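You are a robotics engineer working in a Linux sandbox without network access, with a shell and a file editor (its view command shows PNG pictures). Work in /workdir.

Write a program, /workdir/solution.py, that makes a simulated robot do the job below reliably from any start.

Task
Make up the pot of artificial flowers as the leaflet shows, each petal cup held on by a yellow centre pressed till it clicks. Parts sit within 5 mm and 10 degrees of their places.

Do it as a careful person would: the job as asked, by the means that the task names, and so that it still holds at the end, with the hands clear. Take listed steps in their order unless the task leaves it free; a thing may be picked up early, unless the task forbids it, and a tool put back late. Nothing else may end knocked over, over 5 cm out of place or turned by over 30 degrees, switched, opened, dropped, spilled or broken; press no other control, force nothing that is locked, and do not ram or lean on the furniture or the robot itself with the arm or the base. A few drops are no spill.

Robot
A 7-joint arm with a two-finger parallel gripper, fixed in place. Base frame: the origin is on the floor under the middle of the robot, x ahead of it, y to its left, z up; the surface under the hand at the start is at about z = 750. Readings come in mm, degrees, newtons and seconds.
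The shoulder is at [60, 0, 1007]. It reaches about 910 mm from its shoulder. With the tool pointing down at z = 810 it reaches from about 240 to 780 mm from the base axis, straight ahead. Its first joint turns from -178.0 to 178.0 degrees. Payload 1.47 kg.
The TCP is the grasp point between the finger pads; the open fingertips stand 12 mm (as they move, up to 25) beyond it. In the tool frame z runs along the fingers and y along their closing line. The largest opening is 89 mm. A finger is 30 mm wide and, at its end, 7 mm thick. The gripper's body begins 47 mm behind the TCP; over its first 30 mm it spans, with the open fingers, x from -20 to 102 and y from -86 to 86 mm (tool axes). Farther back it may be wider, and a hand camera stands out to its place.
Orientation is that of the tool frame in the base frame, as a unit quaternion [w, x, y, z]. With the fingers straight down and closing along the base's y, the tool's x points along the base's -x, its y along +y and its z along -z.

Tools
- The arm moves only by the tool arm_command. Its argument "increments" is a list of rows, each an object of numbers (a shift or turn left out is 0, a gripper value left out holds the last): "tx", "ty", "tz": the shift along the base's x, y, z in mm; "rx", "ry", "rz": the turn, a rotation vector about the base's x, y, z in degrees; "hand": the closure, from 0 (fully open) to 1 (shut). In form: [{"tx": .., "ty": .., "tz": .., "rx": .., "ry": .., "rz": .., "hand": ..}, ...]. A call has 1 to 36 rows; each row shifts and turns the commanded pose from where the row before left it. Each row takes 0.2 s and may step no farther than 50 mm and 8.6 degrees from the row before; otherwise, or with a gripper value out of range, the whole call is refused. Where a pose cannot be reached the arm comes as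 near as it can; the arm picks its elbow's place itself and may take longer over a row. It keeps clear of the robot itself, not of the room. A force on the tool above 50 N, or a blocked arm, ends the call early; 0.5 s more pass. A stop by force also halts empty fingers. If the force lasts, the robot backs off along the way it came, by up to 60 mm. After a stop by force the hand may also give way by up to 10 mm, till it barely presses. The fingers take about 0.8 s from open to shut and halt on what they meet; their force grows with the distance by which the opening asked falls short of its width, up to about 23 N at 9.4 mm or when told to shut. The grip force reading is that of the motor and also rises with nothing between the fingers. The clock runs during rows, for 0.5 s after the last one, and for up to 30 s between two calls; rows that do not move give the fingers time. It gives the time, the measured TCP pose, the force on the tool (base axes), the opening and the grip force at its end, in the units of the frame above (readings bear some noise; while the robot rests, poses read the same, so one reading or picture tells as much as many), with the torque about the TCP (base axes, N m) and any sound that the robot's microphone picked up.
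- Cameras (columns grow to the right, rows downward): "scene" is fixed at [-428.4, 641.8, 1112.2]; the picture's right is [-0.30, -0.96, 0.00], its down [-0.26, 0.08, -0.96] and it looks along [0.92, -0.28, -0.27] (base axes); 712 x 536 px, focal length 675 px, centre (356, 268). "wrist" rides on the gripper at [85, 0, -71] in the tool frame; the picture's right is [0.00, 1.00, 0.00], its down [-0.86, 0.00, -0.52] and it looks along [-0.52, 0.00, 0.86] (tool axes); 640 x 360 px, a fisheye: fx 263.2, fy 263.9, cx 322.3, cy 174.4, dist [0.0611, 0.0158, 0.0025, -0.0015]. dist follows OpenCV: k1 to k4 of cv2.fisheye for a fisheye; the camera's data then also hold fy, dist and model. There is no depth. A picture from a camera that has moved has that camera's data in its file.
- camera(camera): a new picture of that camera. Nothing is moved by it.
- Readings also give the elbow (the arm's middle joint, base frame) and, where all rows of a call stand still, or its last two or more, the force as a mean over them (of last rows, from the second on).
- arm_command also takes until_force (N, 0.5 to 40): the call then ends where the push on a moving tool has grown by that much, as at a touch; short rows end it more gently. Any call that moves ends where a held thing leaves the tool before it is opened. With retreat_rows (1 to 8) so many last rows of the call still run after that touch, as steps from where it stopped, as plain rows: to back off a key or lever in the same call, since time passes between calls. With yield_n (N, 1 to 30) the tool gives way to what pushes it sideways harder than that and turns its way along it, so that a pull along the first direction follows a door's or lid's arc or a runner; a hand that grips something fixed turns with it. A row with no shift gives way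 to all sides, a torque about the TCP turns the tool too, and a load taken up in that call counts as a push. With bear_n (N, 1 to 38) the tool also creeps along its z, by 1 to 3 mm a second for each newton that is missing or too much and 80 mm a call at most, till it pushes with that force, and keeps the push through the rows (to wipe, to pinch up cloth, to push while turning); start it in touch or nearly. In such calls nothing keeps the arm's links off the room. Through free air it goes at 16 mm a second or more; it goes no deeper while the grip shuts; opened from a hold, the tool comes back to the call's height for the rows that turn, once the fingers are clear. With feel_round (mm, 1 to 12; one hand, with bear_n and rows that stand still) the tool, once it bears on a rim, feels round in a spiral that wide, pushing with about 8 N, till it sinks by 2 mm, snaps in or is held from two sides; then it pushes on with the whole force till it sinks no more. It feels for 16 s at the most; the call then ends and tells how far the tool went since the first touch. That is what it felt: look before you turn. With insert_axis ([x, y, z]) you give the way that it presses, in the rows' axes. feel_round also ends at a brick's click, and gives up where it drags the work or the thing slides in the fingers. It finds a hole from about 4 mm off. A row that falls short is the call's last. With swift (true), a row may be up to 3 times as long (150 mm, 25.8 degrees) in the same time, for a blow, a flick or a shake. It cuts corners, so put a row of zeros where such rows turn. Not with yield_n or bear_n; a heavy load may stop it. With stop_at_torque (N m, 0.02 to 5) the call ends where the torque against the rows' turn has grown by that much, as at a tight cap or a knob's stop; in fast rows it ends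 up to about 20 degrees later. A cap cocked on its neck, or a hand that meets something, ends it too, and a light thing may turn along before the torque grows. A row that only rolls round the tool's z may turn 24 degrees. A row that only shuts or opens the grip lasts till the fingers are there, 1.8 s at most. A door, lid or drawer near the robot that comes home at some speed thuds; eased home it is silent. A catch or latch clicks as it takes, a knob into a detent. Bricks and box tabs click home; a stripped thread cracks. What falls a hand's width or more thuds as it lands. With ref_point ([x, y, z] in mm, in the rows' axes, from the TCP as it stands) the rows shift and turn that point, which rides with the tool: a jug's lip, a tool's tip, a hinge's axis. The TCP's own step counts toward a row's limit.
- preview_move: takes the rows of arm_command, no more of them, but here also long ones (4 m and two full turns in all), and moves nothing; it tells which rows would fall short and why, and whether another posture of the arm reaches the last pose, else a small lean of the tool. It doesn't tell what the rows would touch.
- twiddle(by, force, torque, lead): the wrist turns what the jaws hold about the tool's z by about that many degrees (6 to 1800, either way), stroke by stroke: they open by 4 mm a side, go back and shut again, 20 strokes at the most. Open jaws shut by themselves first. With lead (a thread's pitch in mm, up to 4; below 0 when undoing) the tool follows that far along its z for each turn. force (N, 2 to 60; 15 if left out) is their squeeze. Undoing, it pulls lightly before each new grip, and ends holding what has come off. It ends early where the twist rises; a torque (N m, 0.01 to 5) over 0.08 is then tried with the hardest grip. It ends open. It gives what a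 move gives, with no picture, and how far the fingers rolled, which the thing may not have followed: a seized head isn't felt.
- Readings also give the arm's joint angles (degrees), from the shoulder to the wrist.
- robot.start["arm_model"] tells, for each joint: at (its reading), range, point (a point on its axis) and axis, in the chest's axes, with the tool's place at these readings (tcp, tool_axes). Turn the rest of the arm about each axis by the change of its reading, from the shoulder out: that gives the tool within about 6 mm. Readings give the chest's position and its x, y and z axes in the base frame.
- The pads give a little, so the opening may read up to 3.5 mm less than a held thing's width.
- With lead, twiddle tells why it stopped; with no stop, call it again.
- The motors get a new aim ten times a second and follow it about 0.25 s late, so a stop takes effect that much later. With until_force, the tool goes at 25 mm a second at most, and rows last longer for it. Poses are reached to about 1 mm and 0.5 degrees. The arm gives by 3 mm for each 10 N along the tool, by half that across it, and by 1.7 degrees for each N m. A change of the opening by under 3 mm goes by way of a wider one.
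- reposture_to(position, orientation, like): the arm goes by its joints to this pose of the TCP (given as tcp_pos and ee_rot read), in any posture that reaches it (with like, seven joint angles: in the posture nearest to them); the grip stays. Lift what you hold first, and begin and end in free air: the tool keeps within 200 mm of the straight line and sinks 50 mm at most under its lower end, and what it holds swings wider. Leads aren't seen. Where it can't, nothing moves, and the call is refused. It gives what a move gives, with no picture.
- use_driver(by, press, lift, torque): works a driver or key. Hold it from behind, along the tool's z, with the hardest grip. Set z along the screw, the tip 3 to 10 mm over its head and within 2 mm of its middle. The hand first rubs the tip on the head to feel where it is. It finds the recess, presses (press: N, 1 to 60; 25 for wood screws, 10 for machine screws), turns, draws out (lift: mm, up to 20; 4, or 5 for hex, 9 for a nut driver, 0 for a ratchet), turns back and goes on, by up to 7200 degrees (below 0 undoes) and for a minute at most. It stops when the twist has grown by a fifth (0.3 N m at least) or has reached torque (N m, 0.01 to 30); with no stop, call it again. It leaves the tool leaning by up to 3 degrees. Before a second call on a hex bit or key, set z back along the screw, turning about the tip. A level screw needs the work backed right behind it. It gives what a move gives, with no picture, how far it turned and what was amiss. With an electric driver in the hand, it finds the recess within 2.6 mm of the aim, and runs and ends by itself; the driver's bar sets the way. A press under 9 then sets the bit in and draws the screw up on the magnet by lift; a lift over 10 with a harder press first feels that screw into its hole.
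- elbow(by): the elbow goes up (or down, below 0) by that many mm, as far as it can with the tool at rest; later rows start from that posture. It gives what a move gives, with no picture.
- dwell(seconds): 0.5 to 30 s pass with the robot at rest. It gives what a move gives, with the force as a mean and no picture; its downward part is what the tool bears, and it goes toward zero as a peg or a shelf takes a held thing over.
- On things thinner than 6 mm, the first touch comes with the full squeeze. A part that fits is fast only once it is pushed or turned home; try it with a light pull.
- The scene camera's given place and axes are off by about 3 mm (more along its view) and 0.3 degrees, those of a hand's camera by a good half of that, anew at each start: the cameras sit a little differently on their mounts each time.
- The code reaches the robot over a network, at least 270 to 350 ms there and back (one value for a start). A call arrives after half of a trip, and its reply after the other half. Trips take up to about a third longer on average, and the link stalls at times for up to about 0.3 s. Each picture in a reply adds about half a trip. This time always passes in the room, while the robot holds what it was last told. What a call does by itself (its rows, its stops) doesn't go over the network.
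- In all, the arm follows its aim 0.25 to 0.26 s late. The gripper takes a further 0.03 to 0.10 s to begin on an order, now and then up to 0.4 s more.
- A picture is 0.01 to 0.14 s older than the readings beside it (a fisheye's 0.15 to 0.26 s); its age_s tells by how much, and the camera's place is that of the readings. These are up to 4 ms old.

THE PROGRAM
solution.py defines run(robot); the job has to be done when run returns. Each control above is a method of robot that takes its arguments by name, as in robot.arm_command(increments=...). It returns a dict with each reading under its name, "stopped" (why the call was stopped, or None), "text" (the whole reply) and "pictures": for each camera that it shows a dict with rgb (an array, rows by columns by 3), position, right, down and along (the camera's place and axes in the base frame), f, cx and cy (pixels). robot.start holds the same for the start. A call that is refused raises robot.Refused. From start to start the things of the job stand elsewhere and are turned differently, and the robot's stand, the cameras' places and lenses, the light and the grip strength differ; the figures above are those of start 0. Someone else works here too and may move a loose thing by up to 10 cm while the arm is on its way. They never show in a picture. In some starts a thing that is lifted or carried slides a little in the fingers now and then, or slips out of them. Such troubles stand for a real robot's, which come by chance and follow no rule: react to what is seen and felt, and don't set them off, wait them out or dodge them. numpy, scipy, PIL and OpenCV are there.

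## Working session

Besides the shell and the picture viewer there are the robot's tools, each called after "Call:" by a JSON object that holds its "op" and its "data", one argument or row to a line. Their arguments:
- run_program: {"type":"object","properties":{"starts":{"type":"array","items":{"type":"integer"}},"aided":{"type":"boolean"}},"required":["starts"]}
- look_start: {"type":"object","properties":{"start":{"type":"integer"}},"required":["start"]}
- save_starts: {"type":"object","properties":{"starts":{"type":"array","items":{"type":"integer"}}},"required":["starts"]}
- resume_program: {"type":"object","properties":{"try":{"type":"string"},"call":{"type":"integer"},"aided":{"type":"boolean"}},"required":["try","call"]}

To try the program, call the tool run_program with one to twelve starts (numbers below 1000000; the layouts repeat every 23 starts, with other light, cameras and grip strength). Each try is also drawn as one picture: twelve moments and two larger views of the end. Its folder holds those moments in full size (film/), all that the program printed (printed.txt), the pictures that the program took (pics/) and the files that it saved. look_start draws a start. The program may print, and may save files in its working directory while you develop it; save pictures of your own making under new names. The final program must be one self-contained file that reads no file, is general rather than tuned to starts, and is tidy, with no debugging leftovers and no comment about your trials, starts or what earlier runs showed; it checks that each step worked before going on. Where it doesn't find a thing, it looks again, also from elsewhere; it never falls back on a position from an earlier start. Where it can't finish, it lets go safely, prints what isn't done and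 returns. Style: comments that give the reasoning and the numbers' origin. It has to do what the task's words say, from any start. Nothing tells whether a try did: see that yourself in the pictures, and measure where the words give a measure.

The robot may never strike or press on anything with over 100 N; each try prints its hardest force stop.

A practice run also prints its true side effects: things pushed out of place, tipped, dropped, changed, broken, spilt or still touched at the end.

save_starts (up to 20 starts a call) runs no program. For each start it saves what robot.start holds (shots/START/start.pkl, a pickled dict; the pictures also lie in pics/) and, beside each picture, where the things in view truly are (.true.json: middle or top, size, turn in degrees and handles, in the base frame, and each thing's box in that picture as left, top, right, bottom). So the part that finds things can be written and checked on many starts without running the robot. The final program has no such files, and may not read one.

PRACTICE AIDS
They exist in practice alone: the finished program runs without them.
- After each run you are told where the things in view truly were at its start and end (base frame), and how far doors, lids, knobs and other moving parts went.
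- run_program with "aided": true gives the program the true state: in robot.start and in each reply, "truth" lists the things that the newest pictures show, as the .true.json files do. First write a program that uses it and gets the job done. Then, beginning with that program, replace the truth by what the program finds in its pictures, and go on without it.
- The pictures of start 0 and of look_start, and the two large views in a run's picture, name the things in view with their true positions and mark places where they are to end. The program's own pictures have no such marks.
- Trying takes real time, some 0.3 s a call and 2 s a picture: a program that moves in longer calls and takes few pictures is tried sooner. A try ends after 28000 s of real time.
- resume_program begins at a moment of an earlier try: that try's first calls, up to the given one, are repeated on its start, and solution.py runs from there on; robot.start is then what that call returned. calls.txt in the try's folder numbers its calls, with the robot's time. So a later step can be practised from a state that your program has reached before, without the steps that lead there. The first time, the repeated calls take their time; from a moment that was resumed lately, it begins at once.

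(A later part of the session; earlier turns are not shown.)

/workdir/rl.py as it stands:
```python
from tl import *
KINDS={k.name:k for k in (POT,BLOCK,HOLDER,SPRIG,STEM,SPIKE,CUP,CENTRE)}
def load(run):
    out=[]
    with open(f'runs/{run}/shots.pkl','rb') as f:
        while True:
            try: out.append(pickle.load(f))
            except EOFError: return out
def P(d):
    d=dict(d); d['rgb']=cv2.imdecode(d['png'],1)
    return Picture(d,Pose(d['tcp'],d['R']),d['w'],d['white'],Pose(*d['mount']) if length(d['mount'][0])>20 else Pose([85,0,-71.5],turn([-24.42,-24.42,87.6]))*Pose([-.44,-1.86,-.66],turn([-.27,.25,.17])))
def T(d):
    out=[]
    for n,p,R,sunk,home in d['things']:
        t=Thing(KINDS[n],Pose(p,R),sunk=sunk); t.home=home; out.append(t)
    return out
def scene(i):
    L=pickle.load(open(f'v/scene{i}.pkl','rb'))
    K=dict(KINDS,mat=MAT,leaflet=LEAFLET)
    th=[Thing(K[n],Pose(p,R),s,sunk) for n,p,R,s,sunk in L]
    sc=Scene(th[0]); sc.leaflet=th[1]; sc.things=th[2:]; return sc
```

```bash
cd /workdir && wc -l src/*.py dev_tail.py t_plan.py && cat src/a_geom.py src/b_picture.py src/c_parts.py
```

```text
  131 src/a_geom.py
  113 src/b_picture.py
  300 src/c_parts.py
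   92 src/d_fit.py
  185 src/e_find.py
  223 src/f_arm.py
  418 src/g_worker.py
  319 src/h_job.py
   39 dev_tail.py
   51 t_plan.py
 1871 total
"""Makes up the pot of artificial flowers in the order of the leaflet.

The leaflet's steps: the stem block into the pot, four leaf sprigs into the corner holes, four flower stems into the
edge holes, a petal cup on each stem, a yellow centre on each cup, and the bud spike into the middle hole.

Every part goes the same way: find it from above, fit its outline in close pictures, choose a grasp that is clear both
where it lies and where it goes, measure it again in the fingers, push it home by feel, let go and look at the result.
Lengths are in mm, angles in degrees, forces in N.
"""
import cv2
import numpy as np
from scipy import ndimage
from scipy.optimize import least_squares
from scipy.spatial import cKDTree
from scipy.spatial.transform import Rotation

cv2.setNumThreads(1)
log = lambda *a: None  #dev

# ---------------------------------------------------------------------------------------------------------- geometry

UP = np.array([0.0, 0.0, 1.0])
EAST = np.array([1.0, 0.0, 0.0])


def unit(v):
    v = np.asarray(v, float)
    return v / (np.linalg.norm(v, axis=-1, keepdims=True) + 1e-12)


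def length(v):
    return np.linalg.norm(v, axis=-1)


def sin(deg):
    return np.sin(np.radians(deg))


def cos(deg):
    return np.cos(np.radians(deg))


def wrap(deg, period=360.0):
    return (deg + period / 2) % period - period / 2


def heading(deg):
    """The level unit vector(s) at that angle from the base's x."""
    deg = np.asarray(deg, float)
    return np.stack([cos(deg), sin(deg), 0 * deg], -1)


def bearing(v):
    return np.degrees(np.arctan2(v[..., 1], v[..., 0]))


def angle(a, b):
    return np.degrees(np.arccos(np.clip(np.sum(unit(a) * unit(b), -1), -1, 1)))


def leaning(tilt, toward):
    """The unit vector that leans from upright by `tilt` toward the bearing `toward`."""
    tilt = np.asarray(tilt, float)[..., None]
    return UP * cos(tilt) + heading(toward) * sin(tilt)


def turn(vector):
    """Rotation matrix of a rotation vector."""
    return Rotation.from_rotvec(np.radians(vector)).as_matrix()


def turn_vector(matrix):
    return np.degrees(Rotation.from_matrix(matrix).as_rotvec())


def swing(a, b):
    """The smallest rotation that takes direction a to direction b."""
    return turn(unit(np.cross(a, b)) * angle(a, b))


def frame(z, x=None):
    """Axes (as columns) with that z, and x as near to the given one as may be."""
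    z = unit(z)
    if x is None:
        x = np.where(np.abs(z[..., :1]) < 0.9, EAST, UP)
    x = unit(x - z * np.sum(x * z, -1, keepdims=True))
    z = np.broadcast_to(z, x.shape)
    return np.stack([x, np.cross(z, x), z], -1)


class Pose:
    """A place and axes. A round part's pose has its origin at the foot and z along it; `a * b` chains poses."""

    def __init__(self, p, R=None):
        self.p = np.array(p, float)
        self.R = np.eye(3) if R is None else np.array(R, float)

    def __mul__(self, other):
        return Pose(self.p + self.R @ other.p, self.R @ other.R)

    def inverse(self):
        return Pose(-self.R.T @ self.p, self.R.T)

    def to_world(self, points):
        return np.asarray(points, float) @ self.R.T + self.p

    def to_local(self, points):
        return (np.asarray(points, float) - self.p) @ self.R

    def moved(self, shift):
        return Pose(self.p + shift, self.R)

    def along(self, s):
        return self.p + self.z * s

    @property
    def z(self):
        return self.R[:, 2]

    @property
    def yaw(self):
        return bearing(self.R[:, 0])


def flat_pose(p, yaw):
    return Pose(p, turn(UP * yaw))


def ramp(value, zero, one):
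    """0 at `zero`, 1 at `one`, straight between and level beyond."""
    return np.clip((value - zero) / (one - zero), 0, 1)


# ---------------------------------------------------------------------------------------------------------- the hand

FULL_OPENING = 88.9
CAMERA_AT = np.array([85.0, 0.0, -71.0])        # in the tool frame, from the robot's description
CAMERA_PITCH = 31.1                             # its view leans this far from the tool's z, toward the fingers


def tip_reach(opening):
    """How far the fingertips stand beyond the TCP: they swing on 55 mm links, from 12 (open) to 25 (shut)."""
    return np.sqrt(55.0 ** 2 - (opening / 2 - 9.0) ** 2) - 30.0


def hand_boxes(opening):
    """The half of the hand at y >= 0, as boxes [low corner, high corner] in the tool frame. Pad, finger, knuckle and
    links are as the hand's camera shows them; body, camera and wrist as the scene camera does."""
    y, z = opening / 2, tip_reach(opening)
    return np.array([
        [[-16, y, z - 48], [16, y + 7, z]],
        [[-9, y + 7, z - 48], [9, y + 14, z - 11]],
        [[-13, y + 5, z - 55], [13, y + 20, z - 41]],
        [[-10, y, z - 70], [10, y + 34, z - 52]],
        [[-10, 0, z - 90], [10, y + 48, z - 63]],
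        [[-27, 0, -77], [27, 53, -47]],
        [[-38, 0, -150], [38, 53, -70]],
        [[-58, 0, -125], [-33, 30, -84]],
        [[72, 0, -108], [114, 18, -62]],
        [[36, 0, -138], [100, 12, -95]],
        [[-50, 0, -330], [50, 50, -150]]], float)


def box_corners(boxes):
    """The corners of each box and of its mirror image across the closing plane: (2 x boxes, 8, 3)."""
    high = np.array(list(np.ndindex(2, 2, 2)), bool)
    corners = np.where(high, boxes[:, None, 1], boxes[:, None, 0])
    return np.concatenate([corners, corners * [1, -1, 1]])


# ---------------------------------------------------------------------------------------------------------- pictures

GREEN, OLIVE, LIME, YELLOW, TAN, PALE, DARK, BARE = range(8)


def band(value, low, high, soft):
    return ramp(value, low - soft, low + soft) * ramp(value, high + soft, high - soft)


class Picture:
    """A picture of the hand's fisheye camera, as soft maps (0 to 255) of the colours that tell the things apart."""

    def __init__(self, data, tool, opening, white, mount):
        self.rgb = data["rgb"]
        self.tool = tool
        self.camera = tool * mount
        self.focal = np.array([data["f"], data["fy"]], np.float32)
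        self.middle = np.array([data["cx"], data["cy"]], np.float32)
        self.dist = [float(k) for k in data["dist"]]
        self.size = np.array(self.rgb.shape[1::-1], np.float32)
        self.shown = self.clear_of_hand(opening)
        self.classify(white)

    def classify(self, white):
        """With the grey mat as white, ln(red/green) and ln(blue/green) are about the same in any light: stalks
        (-0.3, -0.75), the block (-0.55, -0.7), buds and cup discs (-0.15, -0.8), the spike's head (0, -0.9), centres
        (0.2, -1.3), holders (0.25, -0.4), petals (0, -0.15), the table (0.5, below -0.65). OLIVE is the green of the
        stalks without that of the block: it goes by the ratio of the two, which blur leaves alone."""
        logs = np.log(cv2.GaussianBlur(self.rgb.astype(np.float32), (0, 0), 0.6) / np.float32(white) + 3)
        red, blue = logs[..., 0] - logs[..., 1], logs[..., 2] - logs[..., 1]
        green = ramp(red, -0.02, -0.24) * ramp(blue, -0.05, -0.3)
        maps = [green,
                green * ramp(blue / np.minimum(red, -0.02), 1.45, 2.05),
                band(red, -0.27, 0.09, 0.05) * ramp(blue, -0.25, -0.65),
                band(red, 0.09, 0.34, 0.07) * ramp(blue, -0.35, -1.0),
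                band(red, 0.13, 0.38, 0.06) * band(blue, -0.65, -0.18, 0.1),
                band(red, -0.1, 0.1, 0.04) * band(blue, -0.5, -0.055, 0.035),
                1 - logs[..., 1] / 6,
                ramp(blue, -0.7, -0.3)]
        self.maps = (np.concatenate(maps) * 255).astype(np.uint8)

    def clear_of_hand(self, opening):
        """Which pixels show the room: not the fingers, the gripper's body (the last 25 rows) or the lens's rim."""
        rows, columns = self.rgb.shape[:2]
        shown = np.zeros((rows, columns), np.uint8)
        cv2.circle(shown, (int(self.middle[0]), int(self.middle[1])), int(1.17 * self.focal[0]), 1, -1)
        shown[-25:] = 0
        for corners in box_corners(hand_boxes(opening)[:5]):
            outline = cv2.convexHull(self.project(self.tool.to_world(corners)))
            cv2.fillConvexPoly(shown, np.round(outline).astype(np.int32), 0)
        return cv2.erode(shown, np.ones((3, 3), np.uint8), borderValue=0).astype(bool)

    def pixels(self, local):
        """Where points, given in the camera's frame, fall in the picture (OpenCV's fisheye model)."""
        local = local.astype(np.float32)
        radius = np.hypot(local[..., 0], local[..., 1]) + 1e-6
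        off = np.arctan2(radius, local[..., 2])
        square = np.minimum(off * off, 2.0)
        k1, k2, k3, k4 = self.dist
        scale = off * (1 + square * (k1 + square * (k2 + square * (k3 + square * k4)))) / radius
        return local[..., :2] * scale[..., None] * self.focal + self.middle

    def project(self, points):
        return self.pixels(self.camera.to_local(points))

    def shows(self, points):
        at = np.clip(self.project(points) + 0.5, 0, self.size - 1).astype(int)
        return self.shown[at[..., 1], at[..., 0]]

    def read(self, colour, pixels):
        """The maps' values (0 to 1) at a table of pixels; `colour` is one map's number, or one for each column."""
        at = np.clip(pixels, 0, self.size - 1)
        at[..., 1] += colour * self.size[1]
        return cv2.remap(self.maps, at, None, cv2.INTER_LINEAR) * np.float32(1 / 255)


# ---------------------------------------------------------------------------------------------------------- the things

TABLE_Z = 750.0
MAT_Z = 758.0


class Edges:
    """An outline as pairs of points, one just inside and one just outside. A pair scores 1 where its colour is at the
    inner point alone; the logarithmic DARK map scores that for a step of about 1 to 2 in brightness."""

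    def __init__(self, inner, outer, colour, weight):
        self.inner, self.outer = inner, outer
        self.colour = np.broadcast_to(colour, len(inner))
        self.weight = np.broadcast_to(weight, len(inner))

    @staticmethod
    def across(points, normals, slack, colour, weight=1.0):
        return Edges(points - normals * slack, points + normals * slack, colour, weight)

    @staticmethod
    def joined(parts):
        return Edges(*(np.concatenate([getattr(part, name) for part in parts])
                       for name in ("inner", "outer", "colour", "weight")))

    def only(self, keep):
        return Edges(self.inner[keep], self.outer[keep], self.colour[keep], self.weight[keep])


def ring_edges(middle, radius, slack, colour, weight=1.0, count=12):
    out = heading(np.arange(count) * 360 / count)
    return Edges(middle + out * max(radius - slack, 0), middle + out * (radius + slack), colour, weight)


def square_sides(half, span, count):
    """Points along the four sides of a square, within `span` of each side's middle, and their outward normals."""
    out = np.repeat(heading([0, 90, 180, 270]), count, 0)
    along = np.tile(np.linspace(-span, span, count), 4)[:, None]
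    return out * half + np.cross(UP, out) * along, out


def box_balls(half, height, step=6.0):
    """Small balls (x, y, z, radius) over the sides and top of a square box."""
    across = np.linspace(1 - half, half - 1, int(2 * half / step) + 2)
    grid = np.stack(np.meshgrid(across, across, np.linspace(1, height - 1, int(height / step) + 2)), -1).reshape(-1, 3)
    skin = grid[(np.abs(grid[:, :2]).max(1) > half - 1.1) | (grid[:, 2] > height - 1.1)]
    return np.c_[skin, np.ones(len(skin))]


def shell_balls(profile, ball, step=5.0):
    """Balls of one size that line a solid of revolution, given as (height, radius) pairs."""
    heights, radii = np.array(profile, float).T
    balls = []
    for s in np.linspace(heights[0] + ball / 2, heights[-1] - ball / 2, int(np.ptp(heights) / step) + 2):
        radius = np.interp(s, heights, radii)
        count = int(2 * np.pi * (radius - ball) / step) + 1 if radius > ball else 1
        points = heading(np.arange(count) * 360 / count) * max(radius - ball, 0) + UP * s
        balls.append(np.c_[points, np.full(count, min(ball, radius))])
    return np.concatenate(balls)


class Kind:
    """What a kind of thing looks like (`edges`) and the room it takes (`balls`). All sizes were measured in close
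    pictures of the hand's camera. `middle` is the height of the point that a fit turns it about."""
    round = False
    symmetry = 90.0

    def __init__(self, name, height, middle, balls):
        self.name, self.height, self.middle, self.balls = name, height, middle, balls


class Rod(Kind):
    """A round part made of convex pieces: (colour, weight, profile as (height, radius) pairs)."""
    round = True

    def __init__(self, name, middle, pieces):
        self.pieces = [(colour, weight, np.array(profile, float)) for colour, weight, profile in pieces]
        balls = np.concatenate([shell_balls(profile, 3.0, 4.0) for _, _, profile in self.pieces])
        super().__init__(name, self.pieces[-1][2][-1, 0], middle, balls)

    def radius(self, heights):
        return np.max([np.interp(heights, *profile.T, left=0, right=0) for _, _, profile in self.pieces], 0)

    def edges(self, eye, slack):
        """The silhouette from `eye`, which lies in the part's x-z plane."""
        parts = []
        for colour, weight, profile in self.pieces:
            low, high = profile[0, 0], profile[-1, 0]
            heights = np.linspace(low + 2, high - 2, int((high - low) / 6) + 2)
            radii = np.interp(heights, *profile.T)[:, None]
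            for side in heading([90, 270]):
                axis = heights[:, None] * UP
                parts.append(Edges(axis + side * np.maximum(radii - slack, 0), axis + side * (radii + slack),
                                   colour, weight))
            # At the two ends, the outline is the piece's farthest point in each direction across the view.
            view = unit(UP * (low + high) / 2 - eye)
            around = np.array([-60, -30, 0, 30, 60, 120, 150, 180, 210, 240.0])[:, None]
            normals = cos(around) * np.cross(view, heading(90)) + sin(around) * heading(90)
            level = normals * [1, 1, 0]
            far = profile[np.argmax(normals[:, 2:] * profile[:, 0] + length(level)[:, None] * profile[:, 1], 1)]
            parts.append(Edges.across(far[:, :1] * UP + unit(level) * far[:, 1:], normals, slack, colour, weight))
        edges = Edges.joined(parts)
        return edges.only(~self.covers(edges.outer, eye))

    def covers(self, points, eye):
        """Whether the part itself lies on the line of sight to each point."""
        heights = np.arange(0, self.height + 0.1, 1.0)
        sight = (points - eye)[:, None]
        hits = eye + sight * ((heights - eye[2]) / (sight[..., 2] + 1e-6))[..., None]
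        return (length(hits[..., :2]) < self.radius(heights)).any(1)


class Sprig(Rod):
    LEAVES = np.array([[46, 4], [58, 11], [72, 20], [86, 25.0]])

    def __init__(self):
        super().__init__("leaf sprig", 66.0, [(OLIVE, 1.0, [(0, 1.3), (3, 2.9), (46, 2.9)]),
                                              (LIME, 1.0, [(84, 4.5), (89, 6), (98, 6), (105, 2.5)])])
        self.core = self.balls
        self.balls = np.concatenate([self.core, shell_balls(self.LEAVES, 4.0, 7.0)])

    def edges(self, eye, slack):
        """The leaves have no steady outline: they count as green near the axis and nothing green well beyond it."""
        heights = np.tile(np.arange(54, 80, 6.0), 2)[:, None]
        sides = np.repeat(heading([90, 270]), len(heights) // 2, 0) * np.interp(heights, *self.LEAVES.T)
        leaves = Edges(heights * UP + 0.35 * sides, heights * UP + sides + unit(sides) * 9, GREEN, 0.7)
        solid = super().edges(eye, slack)
        return Edges.joined([solid.only(np.abs(solid.outer[:, 2] - 66) > 22), leaves])


class Centre(Rod):
    def __init__(self):
        super().__init__("flower centre", 12.0, [(YELLOW, 1.0, [(0, 6.1), (22, 6.1), (25, 4.5)])])

    def edges(self, eye, slack):
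        """From below its socket shows too, which tells the foot from the head."""
        outline = super().edges(eye, slack)
        socket = ring_edges(0 * UP, 2.2, min(slack, 1.5), DARK)
        return Edges.joined([outline, socket]) if unit(eye)[2] < -0.5 else outline


class Cup(Kind):
    round = True
    FLOOR, DISC, HOLE = 6.0, 8.5, 2.25          # height of the green disc inside the cup, its radius, its hole's
    WALL = np.array([[0, 9], [4, 17], [10, 22], [18, 24.5], [24, 24.0]])

    def __init__(self):
        super().__init__("petal cup", 24.0, self.FLOOR, shell_balls(self.WALL, 2.5))

    def edges(self, eye, slack):
        floor = Edges.joined([ring_edges(UP * self.FLOOR, self.DISC, slack, LIME, count=24),
                              ring_edges(UP * self.FLOOR, self.HOLE, min(slack, 2), DARK)])
        # The near petals hide what is seen through the wall below their notches, at a height of 17 mm.
        sight = unit(eye - floor.outer)
        crossing = floor.outer + sight * (17 - self.FLOOR) / np.maximum(sight[:, 2:], 0.05)
        return Edges.joined([floor.only(length(crossing[:, :2]) < 22), self.outside(eye, slack)])

    def outside(self, eye, slack):
        """The silhouette of the wall, which its six petals make wavy by about 2 mm."""
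        view = unit(UP * 12 - eye)
        around = np.arange(0, 360, 15.0)[:, None]
        normals = cos(around) * np.cross(view, heading(90)) + sin(around) * heading(90)
        level = normals * [1, 1, 0]
        wall = np.minimum(self.WALL, [21, 23.5])
        far = wall[np.argmax(normals[:, 2:] * wall[:, 0] + length(level)[:, None] * wall[:, 1], 1)]
        return Edges.across(far[:, :1] * UP + unit(level) * far[:, 1:], normals, slack + 1.5, PALE, 0.7)


class Flower(Kind):
    """A stem with a cup on it: the cup's floor and wall, the pin above the floor, and the shaft well below."""
    round = True

    def __init__(self):
        super().__init__("flower", STEM.height, CUP_SEAT + Cup.FLOOR, STEM.balls)

    def edges(self, eye, slack):
        cup, stem = CUP.edges(eye - UP * CUP_SEAT, slack), STEM.edges(eye, slack)
        cup = cup.only(cup.colour != DARK)
        pin = stem.only(stem.inner[:, 2] > self.middle + 1)
        sight = unit(eye - stem.inner)
        beside_cup = length((stem.inner + sight * (self.height - stem.inner[:, 2:]) / sight[:, 2:])[:, :2]) > 30
        return Edges.joined([Edges(cup.inner + UP * CUP_SEAT, cup.outer + UP * CUP_SEAT, cup.colour, cup.weight),
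                             Edges(pin.inner, pin.outer, DARK, pin.weight), stem.only(beside_cup)])


class Box(Kind):
    def __init__(self, name, half, height, colour):
        super().__init__(name, height, height, box_balls(half, height))
        self.half, self.colour = half, colour

    def edges(self, eye, slack):
        """A side's lower edge bounds the box where that side is seen, else its upper edge does."""
        points, out = square_sides(self.half, 0.75 * self.half, 6)
        hidden = (out @ eye < self.half)[:, None]
        return Edges.across(points + UP * self.height * hidden, out, slack, self.colour)


class Block(Box):
    PITCH, BORE, DEPTH = 20.0, 3.95, 28.0
    CORNERS = [(1, 1), (-1, 1), (-1, -1), (1, -1)]
    SIDES = [(1, 0), (0, 1), (-1, 0), (0, -1)]
    MIDDLE = [(0, 0)]

    def __init__(self):
        super().__init__("stem block", 29.0, 34.0, GREEN)

    def hole(self, key):
        """A hole's mouth and axis in the block's frame. As in the leaflet, the corner holes lean outward by 30 degrees
        and the side holes by 15."""
        mouth = np.array([key[0] * self.PITCH, key[1] * self.PITCH, self.height])
        return Pose(mouth, frame(leaning(15.0 * (abs(key[0]) + abs(key[1])), bearing(mouth))))

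    def holes(self, slack, keys=None):
        parts = []
        for key in self.CORNERS + self.SIDES + self.MIDDLE if keys is None else keys:
            hole = self.hole(key)
            rim = hole.to_world(heading(np.arange(0, 360, 36.0)) * self.BORE)
            rim -= hole.z * (rim[:, 2:] - self.height) / hole.z[2]
            parts.append(Edges.across(rim, unit(rim - hole.p), min(slack, 3.5), DARK))
        return parts

    def edges(self, eye, slack):
        return Edges.joined([super().edges(eye, slack)] + self.holes(slack))


class Pot(Box):
    INSERT, INSERT_TOP, POCKET_FLOOR = 40.8, 60.0, 44.0

    def __init__(self):
        super().__init__("pot", 49.0, 66.0, PALE)
        rounded = length(np.maximum(np.abs(self.balls[:, :2]) - 33, 0)) < 18
        self.balls = self.balls[rounded & (np.abs(self.balls[:, :2]).max(1) > 30)]

    def edges(self, eye, slack):
        """The green insert in its white rim. From a slant the near rim, 3 mm farther out, hides the insert's edge."""
        points, out = square_sides(self.INSERT, 28, 10)
        behind_rim = (out @ eye - self.INSERT > 0.5 * (eye[2] - self.INSERT_TOP))[:, None]
        points = points + UP * self.INSERT_TOP + (out * 3 + UP * (self.height - self.INSERT_TOP)) * behind_rim
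        return Edges.across(points, out, slack, GREEN)


class Sheet(Kind):
    """A rectangle that stands out from the wooden table; its x runs away from the robot."""

    def __init__(self, name, corners, sides):
        super().__init__(name, 0.0, 0.0, np.zeros((0, 4)))
        self.corners, self.sides = np.array(corners, float), sides

    def edges(self, eye, slack):
        parts = []
        for side, count in self.sides:
            a, b = self.corners[side], self.corners[(side + 1) % 4]
            points = a + (b - a) * np.linspace(0.06, 0.94, count)[:, None]
            parts.append(Edges.across(points, unit((a + b) / 2 - self.corners.mean(0)), slack, BARE))
        return Edges.joined(parts)


SHAFT = [(0, 1.3), (3, 2.85)]
STEM = Rod("flower stem", 110.0, [(OLIVE, 1.0, SHAFT + [(100, 2.85)]),
                                  (OLIVE, 1.5, [(100.5, 3.2), (109, 7), (113, 7)]),
                                  (OLIVE, 1.5, [(113, 2), (124.5, 2), (126, 1.1)])])
SPIKE = Rod("bud spike", 147.0, [(OLIVE, 1.0, SHAFT + [(121, 2.85)]),
                                 (LIME, 1.0, [(121, 3), (127, 8), (162, 8), (172, 2.5)])])
CUP_SEAT = 111.0                                # height of a cup's underside on its stem
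CENTRE_SEAT = CUP_SEAT + Cup.FLOOR
SPRIG, CUP, CENTRE, FLOWER, BLOCK, POT = Sprig(), Cup(), Centre(), Flower(), Block(), Pot()
HOLDER = Box("holder", 12.0, 32.0, TAN)
HOLDER_FLOOR = 4.0                              # a stem's foot stands this high in its holder
MAT_HALF = np.array([166.0, 321.0])
MAT = Sheet("mat", np.c_[MAT_HALF * [[-1, -1], [1, -1], [1, 1], [-1, 1]], np.zeros(4)],
            [(0, 10), (1, 20), (2, 10), (3, 20)])
LEAFLET_HALF, LEAFLET_LEAN, LEAFLET_SLOPE = 212.0, 26.0, 300.0
LEAFLET = Sheet("leaflet", [[0, -LEAFLET_HALF, 0], leaning(LEAFLET_LEAN, 0) * 60 + [0, -LEAFLET_HALF, 0],
                            leaning(LEAFLET_LEAN, 0) * 60 + [0, LEAFLET_HALF, 0], [0, LEAFLET_HALF, 0]],
                [(0, 5), (2, 5), (3, 30)])


class Thing:
    """One thing of the job. `sunk` is the length from its foot that a holder or a hole hides; `home` its place in the
    finished pot, once it is there; `views` the pictures that show it where it is now."""

    def __init__(self, kind, pose, score=1.0, sunk=0.0):
        self.kind, self.pose, self.score, self.sunk = kind, pose, score, sunk
        self.home, self.views = None, []

    @property
    def middle(self):
        return self.pose.along(self.kind.middle)

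    @property
    def tilt(self):
        return angle(self.pose.z, UP)

    def edges(self, eye, slack):
        edges = self.kind.edges(eye, slack)
        return edges.only(edges.inner[:, 2] > self.sunk + 2) if self.sunk else edges

    def balls(self):
        return np.c_[self.pose.to_world(self.kind.balls[:, :3]), self.kind.balls[:, 3]]
```

```bash
cd /workdir && cat src/d_fit.py src/e_find.py
```

```text
# ---------------------------------------------------------------------------------------------------------- fitting

RANDOM = np.random.default_rng(0)


def climb(score, start, spread, rounds, count):
    """Cross-entropy search: draw candidates, keep the best sixth, draw the next ones like those."""
    mean, cover = start, spread
    for _ in range(rounds):
        drawn = mean + RANDOM.standard_normal((count, len(mean))) @ np.linalg.cholesky(cover).T
        drawn[0] = mean
        best = drawn[np.argsort(-score(drawn))[:count // 6]]
        mean = best.mean(0)
        cover = 0.75 * np.atleast_2d(np.cov(best.T)) + 0.25 * cover + 1e-8 * np.eye(len(mean))
    return mean, cover


class Outline:
    """A thing's edges as some pictures should show them, ready to score many poses near the present one. `slack` is the
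    half width of the edges in pixels."""

    def __init__(self, thing, pictures, slack):
        self.round, self.views = thing.kind.round, []
        for picture in pictures:
            eye = picture.camera.p
            pose = Pose(thing.pose.p, frame(thing.pose.z, eye - thing.pose.p)) if self.round else thing.pose
            edges = thing.edges(pose.to_local(eye), slack * length(eye - thing.middle) / picture.focal[0])
            keep = picture.shows(pose.to_world(edges.inner)) & picture.shows(pose.to_world(edges.outer))
            if keep.sum() > 0.25 * len(keep):
                self.views.append((picture, edges.only(keep)))
        self.weight = sum(edges.weight.sum() for _, edges in self.views)

    def score(self, places, axes, cameras=None):
        """The share (up to 1) of the outline that the pictures bear out, for each pose."""
        total = np.zeros(len(places))
        for number, (picture, edges) in enumerate(self.views):
            at, look = cameras[number] if cameras else (picture.camera.p, picture.camera.R)
            turned = frame(axes[..., 2], at - places) if self.round else axes
            seen = np.swapaxes(turned, -1, -2) @ look
            origin = (places - at)[:, None] @ look
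            inner, outer = (picture.read(edges.colour, picture.pixels(points @ seen + origin))
                            for points in (edges.inner, edges.outer))
            step = inner - outer
            total += np.where(edges.colour == DARK, np.tanh(step * 10), step) @ edges.weight
        return total / max(self.weight, 1.0)


def shifts(size, axes=np.eye(3)):
    return np.c_[np.atleast_2d(axes) * size, 0 * np.atleast_2d(axes)]


def turns(size, axes=np.eye(3)):
    return np.c_[0 * np.atleast_2d(axes), np.atleast_2d(axes) * size]


def level_moves(shift, yaw):
    return np.r_[shifts(shift, np.eye(3)[:2]), turns(yaw, UP)]


def free_moves(thing, shift, tilt):
    return np.r_[shifts(shift), turns(tilt, thing.pose.R.T[:2])]


def fit(thing, pictures, moves, pivot=None, slacks=(4.0, 2.0, 1.0), pull=0.003):
    """Moves the thing to where its outline suits the pictures best, and returns that score. Each row of `moves` is one
    way that it may be off (a shift and a turn about `pivot`), of about the size expected. A slight `pull` toward the
    present pose settles what the pictures leave open."""
    start = thing.pose
    pivot = thing.middle if pivot is None else pivot

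    def poses(amounts):
        steps = amounts @ moves
        turned = turn(steps[:, 3:])
        return pivot + steps[:, :3] + turned @ (start.p - pivot), turned @ start.R

    mean, cover = np.zeros(len(moves)), np.eye(len(moves))
    for slack in slacks:
        outline = Outline(thing, pictures, slack)
        if not outline.views:
            break
        mean, cover = climb(lambda amounts: outline.score(*poses(amounts)) - pull * (amounts ** 2).sum(1),
                            mean, cover, 5, 40 + 16 * len(moves))
        cover = cover * 2
        thing.pose = Pose(*(each[0] for each in poses(mean[None])))
    thing.score = match(thing, pictures)
    return thing.score


def match(thing, pictures, slack=2.0):
    return Outline(thing, pictures, slack).score(thing.pose.p[None], thing.pose.R[None])[0]


# ---------------------------------------------------------------------------------------------------------- finding

def top_view(pictures, colour, points):
    """One colour's map over a table of level points: the mean of the pictures, the near ones counting most."""
    total, weights = np.zeros(points.shape[:2]), np.zeros(points.shape[:2])
    for picture in pictures:
        weight = picture.shows(points) * (300 / length(points - picture.camera.p)) ** 4
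        total += weight * picture.read(colour, picture.project(points))
        weights += weight
    return total / (weights + 1e-6), weights > 0


def level_grid(pose, xs, ys):
    return pose.to_world(np.stack(np.meshgrid(xs, ys, [0.0], indexing="ij"), -1)[:, :, 0])


def find_mat(pictures):
    """The mat: a rectangle without wood just inside its edge and with wood just outside. None if none shows."""
    step = 5.0
    points = level_grid(Pose(UP * MAT_Z), np.arange(-500, 1000, step), np.arange(-1000, 1000, step))
    bare, seen = top_view(pictures, BARE, points)
    bare = np.where(seen, bare, 0.5).astype(np.float32)
    best = (-1.0, None)
    for yaw in np.arange(-90, 90, 2.5):
        reach = np.arange(-390, 391, step)
        beyond = (np.abs(level_grid(flat_pose(0 * UP, -yaw), reach, reach)[..., :2]) - MAT_HALF).max(-1)
        inside, outside = np.abs(beyond + 14) < 12, np.abs(beyond - 12) < 10
        scores = cv2.filter2D(bare, -1, (inside / inside.sum() - outside / outside.sum()).astype(np.float32))
        if scores.max() > best[0]:
            place = points[np.unravel_index(scores.argmax(), scores.shape)]
            best = (scores.max(), flat_pose(place, yaw + 180 * (heading(yaw) @ place < 0)))
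    mat = Thing(MAT, best[1])
    return mat if fit(mat, pictures, level_moves(6, 1.5)) > 0.55 else None


def mat_colour(pictures, mat):
    """The mat's red, green and blue, with green as 1. It is grey, so this is the light's and the camera's cast."""
    points = level_grid(mat.pose, np.arange(-150, 150, 8.0), np.arange(-300, 300, 8.0)).reshape(-1, 3)
    colours = []
    for picture in pictures:
        at = np.round(picture.project(points[picture.shows(points)])).astype(int)
        colours.append(picture.rgb[at[:, 1], at[:, 0]] + 0.5)
    colours = np.concatenate(colours)
    colours = colours[colours[:, 1] > 0.85 * np.median(colours[:, 1])]
    return np.median(colours / colours[:, 1:2], 0)


def nearest(pictures, point, count):
    showing = [picture for picture in pictures if picture.shows(point)]
    return sorted(showing, key=lambda picture: length(picture.camera.p - point))[:count]


# How each kind may rest: (tilt, its spread, most height above the ground), the usual way first. Parts may lean on
# other things or hang over the mat's edge.
RESTS = {POT: [(0, 0, 0)], BLOCK: [(0, 0, 0)], HOLDER: [(0, 0, 0)],
         SPRIG: [(78, 5, 0), (75, 15, 12), (115, 15, 8)],
         STEM: [(88, 2, 0), (85, 18, 15)], SPIKE: [(88, 2, 0), (85, 15, 15)],
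         CUP: [(0, 0, 0), (30, 12, 2)], CENTRE: [(0, 0, 0), (90, 0, 0)]}
# What shows of it from above: (colour, height above the mat, size of the patch, how much it stands out at the least).
SIGNS = {POT: [(GREEN, 60, 60, 0.3)], BLOCK: [(GREEN, 34, 44, 0.35)], HOLDER: [(TAN, 28, 16, 0.27)],
         SPRIG: [(GREEN, 18, 22, 0.2)], STEM: [(GREEN, 3, 10, 0.2)], SPIKE: [(LIME, 4, 14, 0.24)],
         CUP: [(LIME, 6, 12, 0.12), (PALE, 8, 36, 0.25)], CENTRE: [(YELLOW, 3, 10, 0.15)]}
LEAST_SCORE = {POT: 0.55, BLOCK: 0.45, HOLDER: 0.35, SPRIG: 0.4, STEM: 0.45, SPIKE: 0.45, CUP: 0.35, CENTRE: 0.5}


class Scene:
    """What is known of the table: the mat, the leaflet and the things."""

    def __init__(self, mat):
        self.mat, self.leaflet, self.things = mat, None, []

    def all(self, kind):
        return [thing for thing in self.things if thing.kind is kind]

    def loose(self, kind):
        return [thing for thing in self.all(kind) if thing.home is None]

    def beyond_mat(self, points):
        return (np.abs(self.mat.pose.to_local(points)[..., :2]) - MAT_HALF).max(-1)

    def ground(self, points):
        return np.where(self.beyond_mat(points) < 0, MAT_Z, TABLE_Z)

    def before_leaflet(self, points):
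        """How far points are from the leaflet, taken as a wedge 200 mm deep behind its leaning face."""
        x, y, z = np.moveaxis(self.leaflet.pose.to_local(points), -1, 0)
        return np.max([z * sin(LEAFLET_LEAN) - x * cos(LEAFLET_LEAN), np.abs(y) - LEAFLET_HALF,
                       z - LEAFLET_SLOPE * cos(LEAFLET_LEAN), x - 200], 0)

    def find_leaflet(self, pictures):
        """The leaflet stands behind the mat. Where it doesn't show, the whole strip behind the mat is kept off."""
        behind = self.mat.pose * Pose([MAT_HALF[0] + 60, 0, TABLE_Z - MAT_Z])
        tries = [Thing(LEAFLET, behind.moved(behind.R[:, 1] * side)) for side in (-70, 0, 70)]
        for leaflet in tries:
            fit(leaflet, pictures, np.r_[shifts(25, behind.R.T[:2]), turns(5, UP)], slacks=(20, 8, 2))
        self.leaflet = max(tries, key=lambda leaflet: leaflet.score)
        if self.leaflet.score < 0.4:
            self.leaflet.pose = behind.moved(behind.R[:, 0] * -40)

    def signs(self, kind, pictures):
        """Places that have the kind's colour and no known thing, best first. The holders are part of the mat; a loose
        thing may have rolled off it, and been moved by another 100 mm."""
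        step, places, reach = 2.5, [], MAT_HALF + (0 if kind is HOLDER else 180)
        for colour, height, size, least in SIGNS[kind]:
            points = level_grid(self.mat.pose.moved(UP * height), *(np.arange(-h, h, step) for h in reach))
            shown, _ = top_view(pictures, colour, points)
            patch = ndimage.uniform_filter(shown, int(size / step) | 1)
            around = ndimage.uniform_filter(shown, int(3 * size / step) | 1)
            patch = ndimage.gaussian_filter(patch - around, 1)
            peaks = (patch == ndimage.maximum_filter(patch, int(size / step) | 1)) & (patch > least)
            peaks &= self.before_leaflet(points) > -12
            places += zip(patch[peaks], points[peaks])
        return [place for _, place in sorted(places, key=lambda found: -found[0]) if not self.taken(kind, place)]

    def resting(self, kind, place, rest, count):
        """Random poses in which the kind may rest with its middle about over `place`: their feet and axes."""
        tilt, spread, raised = rest
        axes = frame(leaning(np.abs(tilt + spread * RANDOM.standard_normal(count)), RANDOM.uniform(0, 360, count)))
        if not kind.round:
            axes = turn(UP * RANDOM.uniform(0, 90, (count, 1)))
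        middles = place + RANDOM.standard_normal((count, 3)) * SIGNS[kind][0][2] / 6
        sparse = kind.balls[::max(len(kind.balls) // 60, 1)]
        lowest = (axes[:, 2] @ (sparse[:, :3] - UP * kind.middle).T - sparse[:, 3]).min(1)
        middles[:, 2] = self.ground(middles) - (lowest if tilt else -kind.middle) + RANDOM.uniform(0, raised, count)
        return middles - axes[..., 2] * kind.middle, axes

    def rest_moves(self, thing, size=1.0):
        """The ways in which the pose of a resting thing may be off."""
        if not thing.kind.round:
            return np.r_[level_moves(3 * size, 4 * size), shifts(0.7 * size, UP)]
        if thing.kind is CENTRE:
            moves = np.r_[shifts(3 * size, np.eye(3)[:2]), shifts(1.5 * size, UP)]
            return np.r_[moves, turns(10 * size, UP)] if thing.tilt > 45 else moves
        return free_moves(thing, 3 * size, (8 if thing.kind is CUP else 4) * size)

    def explain(self, kind, place, views):
        """The thing of that kind that suits the views best at a place: many poses are tried, the best are fitted."""
        tries = []
        for rest in RESTS[kind]:
            feet, axes = self.resting(kind, place, rest, 1500 if kind.height > 100 else 200)
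            scores = Outline(Thing(kind, Pose(feet[0], axes[0])), views, 4.0).score(feet, axes)
            for best in np.argsort(-scores)[:2 if kind.height > 100 else 1]:
                if scores[best] > 0.5 * LEAST_SCORE[kind]:
                    tries.append(Thing(kind, Pose(feet[best], axes[best])))
                    tries[-1].views = list(views)
                    fit(tries[-1], views, self.rest_moves(tries[-1]), slacks=(3.0, 2.0, 1.5))
        return max(tries, key=lambda thing: thing.score, default=None)

    def taken(self, kind, place):
        """Whether a known thing accounts for what shows at a place."""
        for thing in self.things:
            local = thing.pose.to_local(place)
            if thing.kind in (POT, BLOCK) and np.abs(local[:2]).max() < thing.kind.half:
                return True
            if thing.kind is kind and length(thing.middle - place) < (28 if kind is CUP else 11):
                return True
            if thing.kind is SPRIG and kind is not SPRIG and kind.round and length(thing.middle - place) < 25:
                return True
        return False

    def find(self, kind, pictures, count):
        """Adds up to `count` things of a kind that are not known yet."""
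        places = self.signs(kind, pictures)[:2 * count + 6]
        tries = [self.explain(kind, place, nearest(pictures, place, 4)) for place in places]
        for thing in sorted(filter(None, tries), key=lambda thing: -thing.score):
            if count and thing.score > LEAST_SCORE[kind] and not self.taken(kind, thing.middle):
                self.things.append(thing)
                count -= 1

    def find_standing(self, pictures):
        """Adds the stems and the spike that stand in holders."""
        for holder in self.all(HOLDER):
            foot = holder.pose.along(HOLDER_FLOOR)
            if any(length(thing.pose.p - foot) < 12 for thing in self.all(STEM) + self.all(SPIKE)):
                continue
            views = nearest(pictures, foot + UP * 100, 4)
            tries = [Thing(kind, Pose(foot), sunk=HOLDER.height - HOLDER_FLOOR + 6) for kind in (STEM, SPIKE)]
            for thing in tries:
                fit(thing, views, np.r_[shifts(1.5, np.eye(3)[:2]), turns(1.0, np.eye(3)[:2])], slacks=(3.0, 1.5))
            best = max(tries, key=lambda thing: thing.score)
            if best.score > 0.2:
                best.views = views
                self.things.append(best)
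```

```bash
cd /workdir && cat src/f_arm.py
```

```text
# ---------------------------------------------------------------------------------------------------------- the arm

class Setback(Exception):
    """A step went wrong in a way that a new look and another try may mend."""


class Lost(Setback):
    """A thing is not where it was taken to be."""

    def __init__(self, thing, why):
        super().__init__(why)
        self.thing = thing


class Reach:
    """Inverse kinematics for the plain posture (elbow up, third joint at 0), to tell how well a pose can be reached."""

    def __init__(self, start):
        model = start["arm_model"]
        chest = Pose(start["chest position"], np.array(start["chest axes"]).T)
        self.at = np.array(model["at"], float)
        self.points, self.axes = chest.to_world(model["point"]), unit(model["axis"]) @ chest.R.T
        self.tool = chest * Pose(model["tcp"], frame(model["tool_axes"][2], np.array(model["tool_axes"][0])))

    def forward(self, joints):
        """The tool's places and axes for rows of joint angles, and the Jacobians (turns weighted as at 300 mm)."""
        shift, turned = np.zeros((len(joints), 3)), np.tile(np.eye(3), (len(joints), 1, 1))
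        points, axes = [], []
        for point, axis, change in zip(self.points, self.axes, (joints - self.at).T):
            points.append(shift + turned @ point)
            axes.append(turned @ axis)
            turned = turned @ turn(change[:, None] * axis)
            shift = points[-1] - turned @ point
        places = shift + turned @ self.tool.p
        columns = [np.c_[np.cross(axis, places - point), 300 * axis] for point, axis in zip(points, axes)]
        return places, turned @ self.tool.R, np.stack(columns, -1)

    def solve(self, poses):
        """Joint angles for the poses, and a cost: 0 in comfort, rising near a joint's end, a straight elbow or a
        straight wrist, and infinite out of reach."""
        places, axes = np.array([pose.p for pose in poses]), np.array([pose.R for pose in poses])
        wrists = places - 250 * axes[..., 2] - self.points[0]
        joints = np.tile([0.0, 0, 0, 105, 0, 70, 0], (len(poses), 1))
        joints[:, 0] = bearing(wrists)
        joints[:, 6] = wrap(joints[:, 0] - twist(axes))
        for _ in range(22):
            at, turned, jacobian = self.forward(joints)
            error = np.c_[places - at, 300 * np.radians(turn_vector(axes @ np.swapaxes(turned, 1, 2)))]
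            jacobian[..., 2] = 0
            lifted = np.linalg.solve(jacobian @ np.swapaxes(jacobian, 1, 2) + 100 * np.eye(6), error[..., None])
            step = np.degrees(np.swapaxes(jacobian, 1, 2) @ lifted)[..., 0]
            joints += step / np.maximum(np.abs(step).max(1, keepdims=True) / 25, 1)
            if length(error).max() < 0.5:
                break
        joints = wrap(joints)
        strain = np.max([ramp(joints[:, 3], 45, 18), ramp(joints[:, 3], 168, 180.5), ramp(joints[:, 5], 28, 10),
                         ramp(joints[:, 5], 145, 168), ramp(np.abs(joints[:, 4]), 95, 140),
                         ramp(np.abs(joints[:, 6]), 150, 170), ramp(np.abs(joints[:, 1]), 85, 110)], 0)
        return joints, np.where((length(error) < 1) & (strain < 1), 4 * strain ** 2, np.inf)


def twist(axes):
    """The bearing that the tool's x has once the tool is swung to point straight down."""
    return np.degrees(np.arctan2(axes[..., 1, 0] + axes[..., 0, 1], axes[..., 0, 0] - axes[..., 1, 1]))


def tool_axes(lean, yaw):
    """Tool axes from straight down with x at that bearing, then swung by the level rotation vector `lean`."""
    return turn(lean) @ frame(-UP, heading(yaw))


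def leg(start, goal, step, turn_step, spin=None, eased=True):
    """Poses from start to goal, the start left out. With `spin`, the tool turns that far about the vertical while its
    lean changes evenly; else it turns the shortest way. Easing in and out keeps the lagging arm on the line."""
    change = turn_vector(goal.R @ start.R.T)
    leans = [turn_vector(swing(-UP, pose.z)) for pose in (start, goal)]
    turned = length(change) if spin is None else np.hypot(spin, length(leans[1] - leans[0])) * 1.15
    count = int(max(length(goal.p - start.p) / step, turned / turn_step) * (np.pi / 2 if eased else 1) + 0.999) or 1
    shares = np.arange(1, count + 1) / count
    if eased:
        shares = (1 - cos(180 * shares)) / 2
    if spin is None:
        return [Pose(start.p + (goal.p - start.p) * share, turn(change * share) @ start.R) for share in shares]
    yaw = twist(start.R)
    return [Pose(start.p + (goal.p - start.p) * share,
                 tool_axes(leans[0] + (leans[1] - leans[0]) * share, yaw + spin * share)) for share in shares]


class Arm:
    """Moves and readings. `aim` is the commanded pose, from which the robot counts its rows; `pose` the measured one."""

    def __init__(self, robot):
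        self.robot = robot
        self.reach = Reach(robot.start)
        self.holding = False
        self.note(robot.start)
        self.aim = self.pose

    def note(self, reply):
        w, x, y, z = reply["ee_rot"]
        self.pose = Pose(reply["tcp_pos"], Rotation.from_quat([x, y, z, w]).as_matrix())
        self.opening, self.joints = reply["width"], reply["joint angles"]
        self.force = np.array(reply["wrist_force"])
        self.stopped, self.text = reply["stopped"], reply["text"]

    def follow(self, poses, **options):
        """Commands the poses in turn. False if the robot stopped early."""
        for first in range(0, len(poses), 36):
            rows, start = [], self.aim
            for pose in poses[first:first + 36]:
                change = np.r_[pose.p - self.aim.p, turn_vector(pose.R @ self.aim.R.T)]
                rows.append(dict(zip(("tx", "ty", "tz", "rx", "ry", "rz"), map(float, change))))
                self.aim = pose
            self.note(self.robot.arm_command(increments=rows, **options))
            if self.stopped:
                # After a touch the commanded pose stays on its line, where the tool has got to.
                way = unit(self.aim.p - start.p)
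                touched = "until_force" in options
                self.aim = Pose(start.p + way * (way @ (self.pose.p - start.p)), self.aim.R) if touched else self.pose
            self.check_hold()
            if self.stopped:
                return False
        return True

    def check_hold(self):
        """The thinnest thing to hold is a 4 mm pin, and the pads give by up to 3.5 mm on it."""
        if self.holding and self.opening < 1.5:
            self.holding = False
            raise Setback("it slipped out of the fingers")

    def straight(self, goal, step=12.0):
        """A short move through free air."""
        if not self.follow(leg(self.aim, goal, step, 5.0)):
            raise Setback(f"the arm was stopped: {self.stopped}")

    def feel(self, goal, step, force):
        """A straight move that ends at a touch, by `step` mm a row (0.2 s). True if nothing was touched."""
        return self.follow(leg(self.aim, goal, step, 2.0, eased=False), until_force=force)

    def settle(self, goal, point, free, tolerance):
        """Nudges until a point (tool frame) is where the goal pose has it, but for an error along `free`. The joints
        stick and slip, so each nudge lands anew within about 1 mm, while the reading is good to 0.1 mm."""
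        for _ in range(12):
            error = goal.to_world(point) - self.pose.to_world(point)
            if length(error - free * (free @ error)) < tolerance and length(error) < 1.5:
                break
            self.aim = self.aim.moved(-0.6 * error)
            self.follow([goal])
            tolerance += 0.03

    def grip(self, opening):
        closure = float(np.clip(1 - opening / FULL_OPENING, 0, 1))
        self.note(self.robot.arm_command(increments=[{"hand": closure}]))

    def swing_to(self, goal):
        """Goes by the joints into the plain posture. The path is not known, so both ends have to be high."""
        joints, _ = self.reach.solve([goal])
        x, y, z, w = map(float, Rotation.from_matrix(goal.R).as_quat())
        self.note(self.robot.reposture_to(position=[float(v) for v in goal.p], orientation=[w, x, y, z],
                                          like=[float(v) for v in joints[0]]))
        self.aim = self.pose if self.stopped else goal
        self.check_hold()


class Room:
    """The free space round the known things, to check poses of the hand and of what it holds."""
    FAR = 20.0

    def __init__(self, scene, without=()):
        self.scene = scene
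        balls = [np.array([[0, 0, 0, 0.0]])] + [thing.balls() for thing in scene.things if thing not in without]
        if scene.leaflet:
            # The face is checked as a plane; its rim could reach in between the corners of the hand's boxes.
            share = np.linspace(0, 1, 50)[:, None]
            top, side = leaning(LEAFLET_LEAN, 0) * LEAFLET_SLOPE, heading(90) * LEAFLET_HALF
            rim = np.r_[top * share + side, top * share - side, top + side * (2 * share - 1)]
            balls.append(np.c_[scene.leaflet.pose.to_world(rim), np.full(len(rim), 4.0)])
        self.balls = np.concatenate(balls)
        self.tree = cKDTree(self.balls[:, :3])

    def flat_gap(self, points, radii=0.0):
        """The gap to the table, the mat and the leaflet. The ground's height is known best, so it counts 4 mm more."""
        ground = np.where(self.scene.beyond_mat(points) < 4, MAT_Z, TABLE_Z)
        gaps = points[:, 2] - ground + 4
        if self.scene.leaflet:
            gaps = np.minimum(gaps, self.scene.before_leaflet(points) - 3)
        return (gaps - radii).min()

    def hand_gap(self, tool, opening):
        boxes = hand_boxes(opening)
        local = tool.to_local(self.balls[:, :3])
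        local[:, 1] = np.abs(local[:, 1])
        near = ((local > boxes[:, 0].min(0) - self.FAR) & (local < boxes[:, 1].max(0) + self.FAR)).all(1)
        beyond = np.maximum(boxes[:, 0] - local[near, None], local[near, None] - boxes[:, 1])
        gaps = length(np.maximum(beyond, 0)) + np.minimum(beyond.max(-1), 0) - self.balls[near, 3:]
        return min(gaps.min(initial=self.FAR), self.flat_gap(tool.to_world(box_corners(boxes).reshape(-1, 3))))

    def part_gap(self, kind, pose):
        points, radii = pose.to_world(kind.balls[:, :3]), kind.balls[:, 3]
        distances, which = self.tree.query(points)
        return min((distances - radii - self.balls[which, 3]).min(), self.flat_gap(points, radii), self.FAR)


def routes(start, goal):
    """Ways between two poses, the lowest first, as lists of (from, to, spin): straight, then up, across and down. The
    spin never takes the last joint through its stop, which lies where the camera faces the robot."""
    spin = wrap(twist(goal.R) - bearing(goal.p)) - wrap(twist(start.R) - bearing(start.p))
    spin += wrap(bearing(goal.p) - bearing(start.p))
    spins = [spin] if abs(spin) < 180 and abs(wrap(twist(start.R) - bearing(start.p))) < 140 else \
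        [spin, spin - 360 * np.sign(spin)]
    for each in spins:
        yield [(start, goal, each)]
    for height in np.arange(max(start.p[2], goal.p[2]), 1190, 30.0):
        for pulled in (False, True):
            ends = []
            for pose in (start, goal):
                radius = length(pose.p[:2])
                level = pose.p[:2] * (np.clip(radius, 400, 640) / radius if pulled else 1)
                ends.append(Pose([*level, height], pose.R))
            for each in spins:
                yield [(start, ends[0], None), (ends[0], ends[1], each), (ends[1], goal, None)]
```

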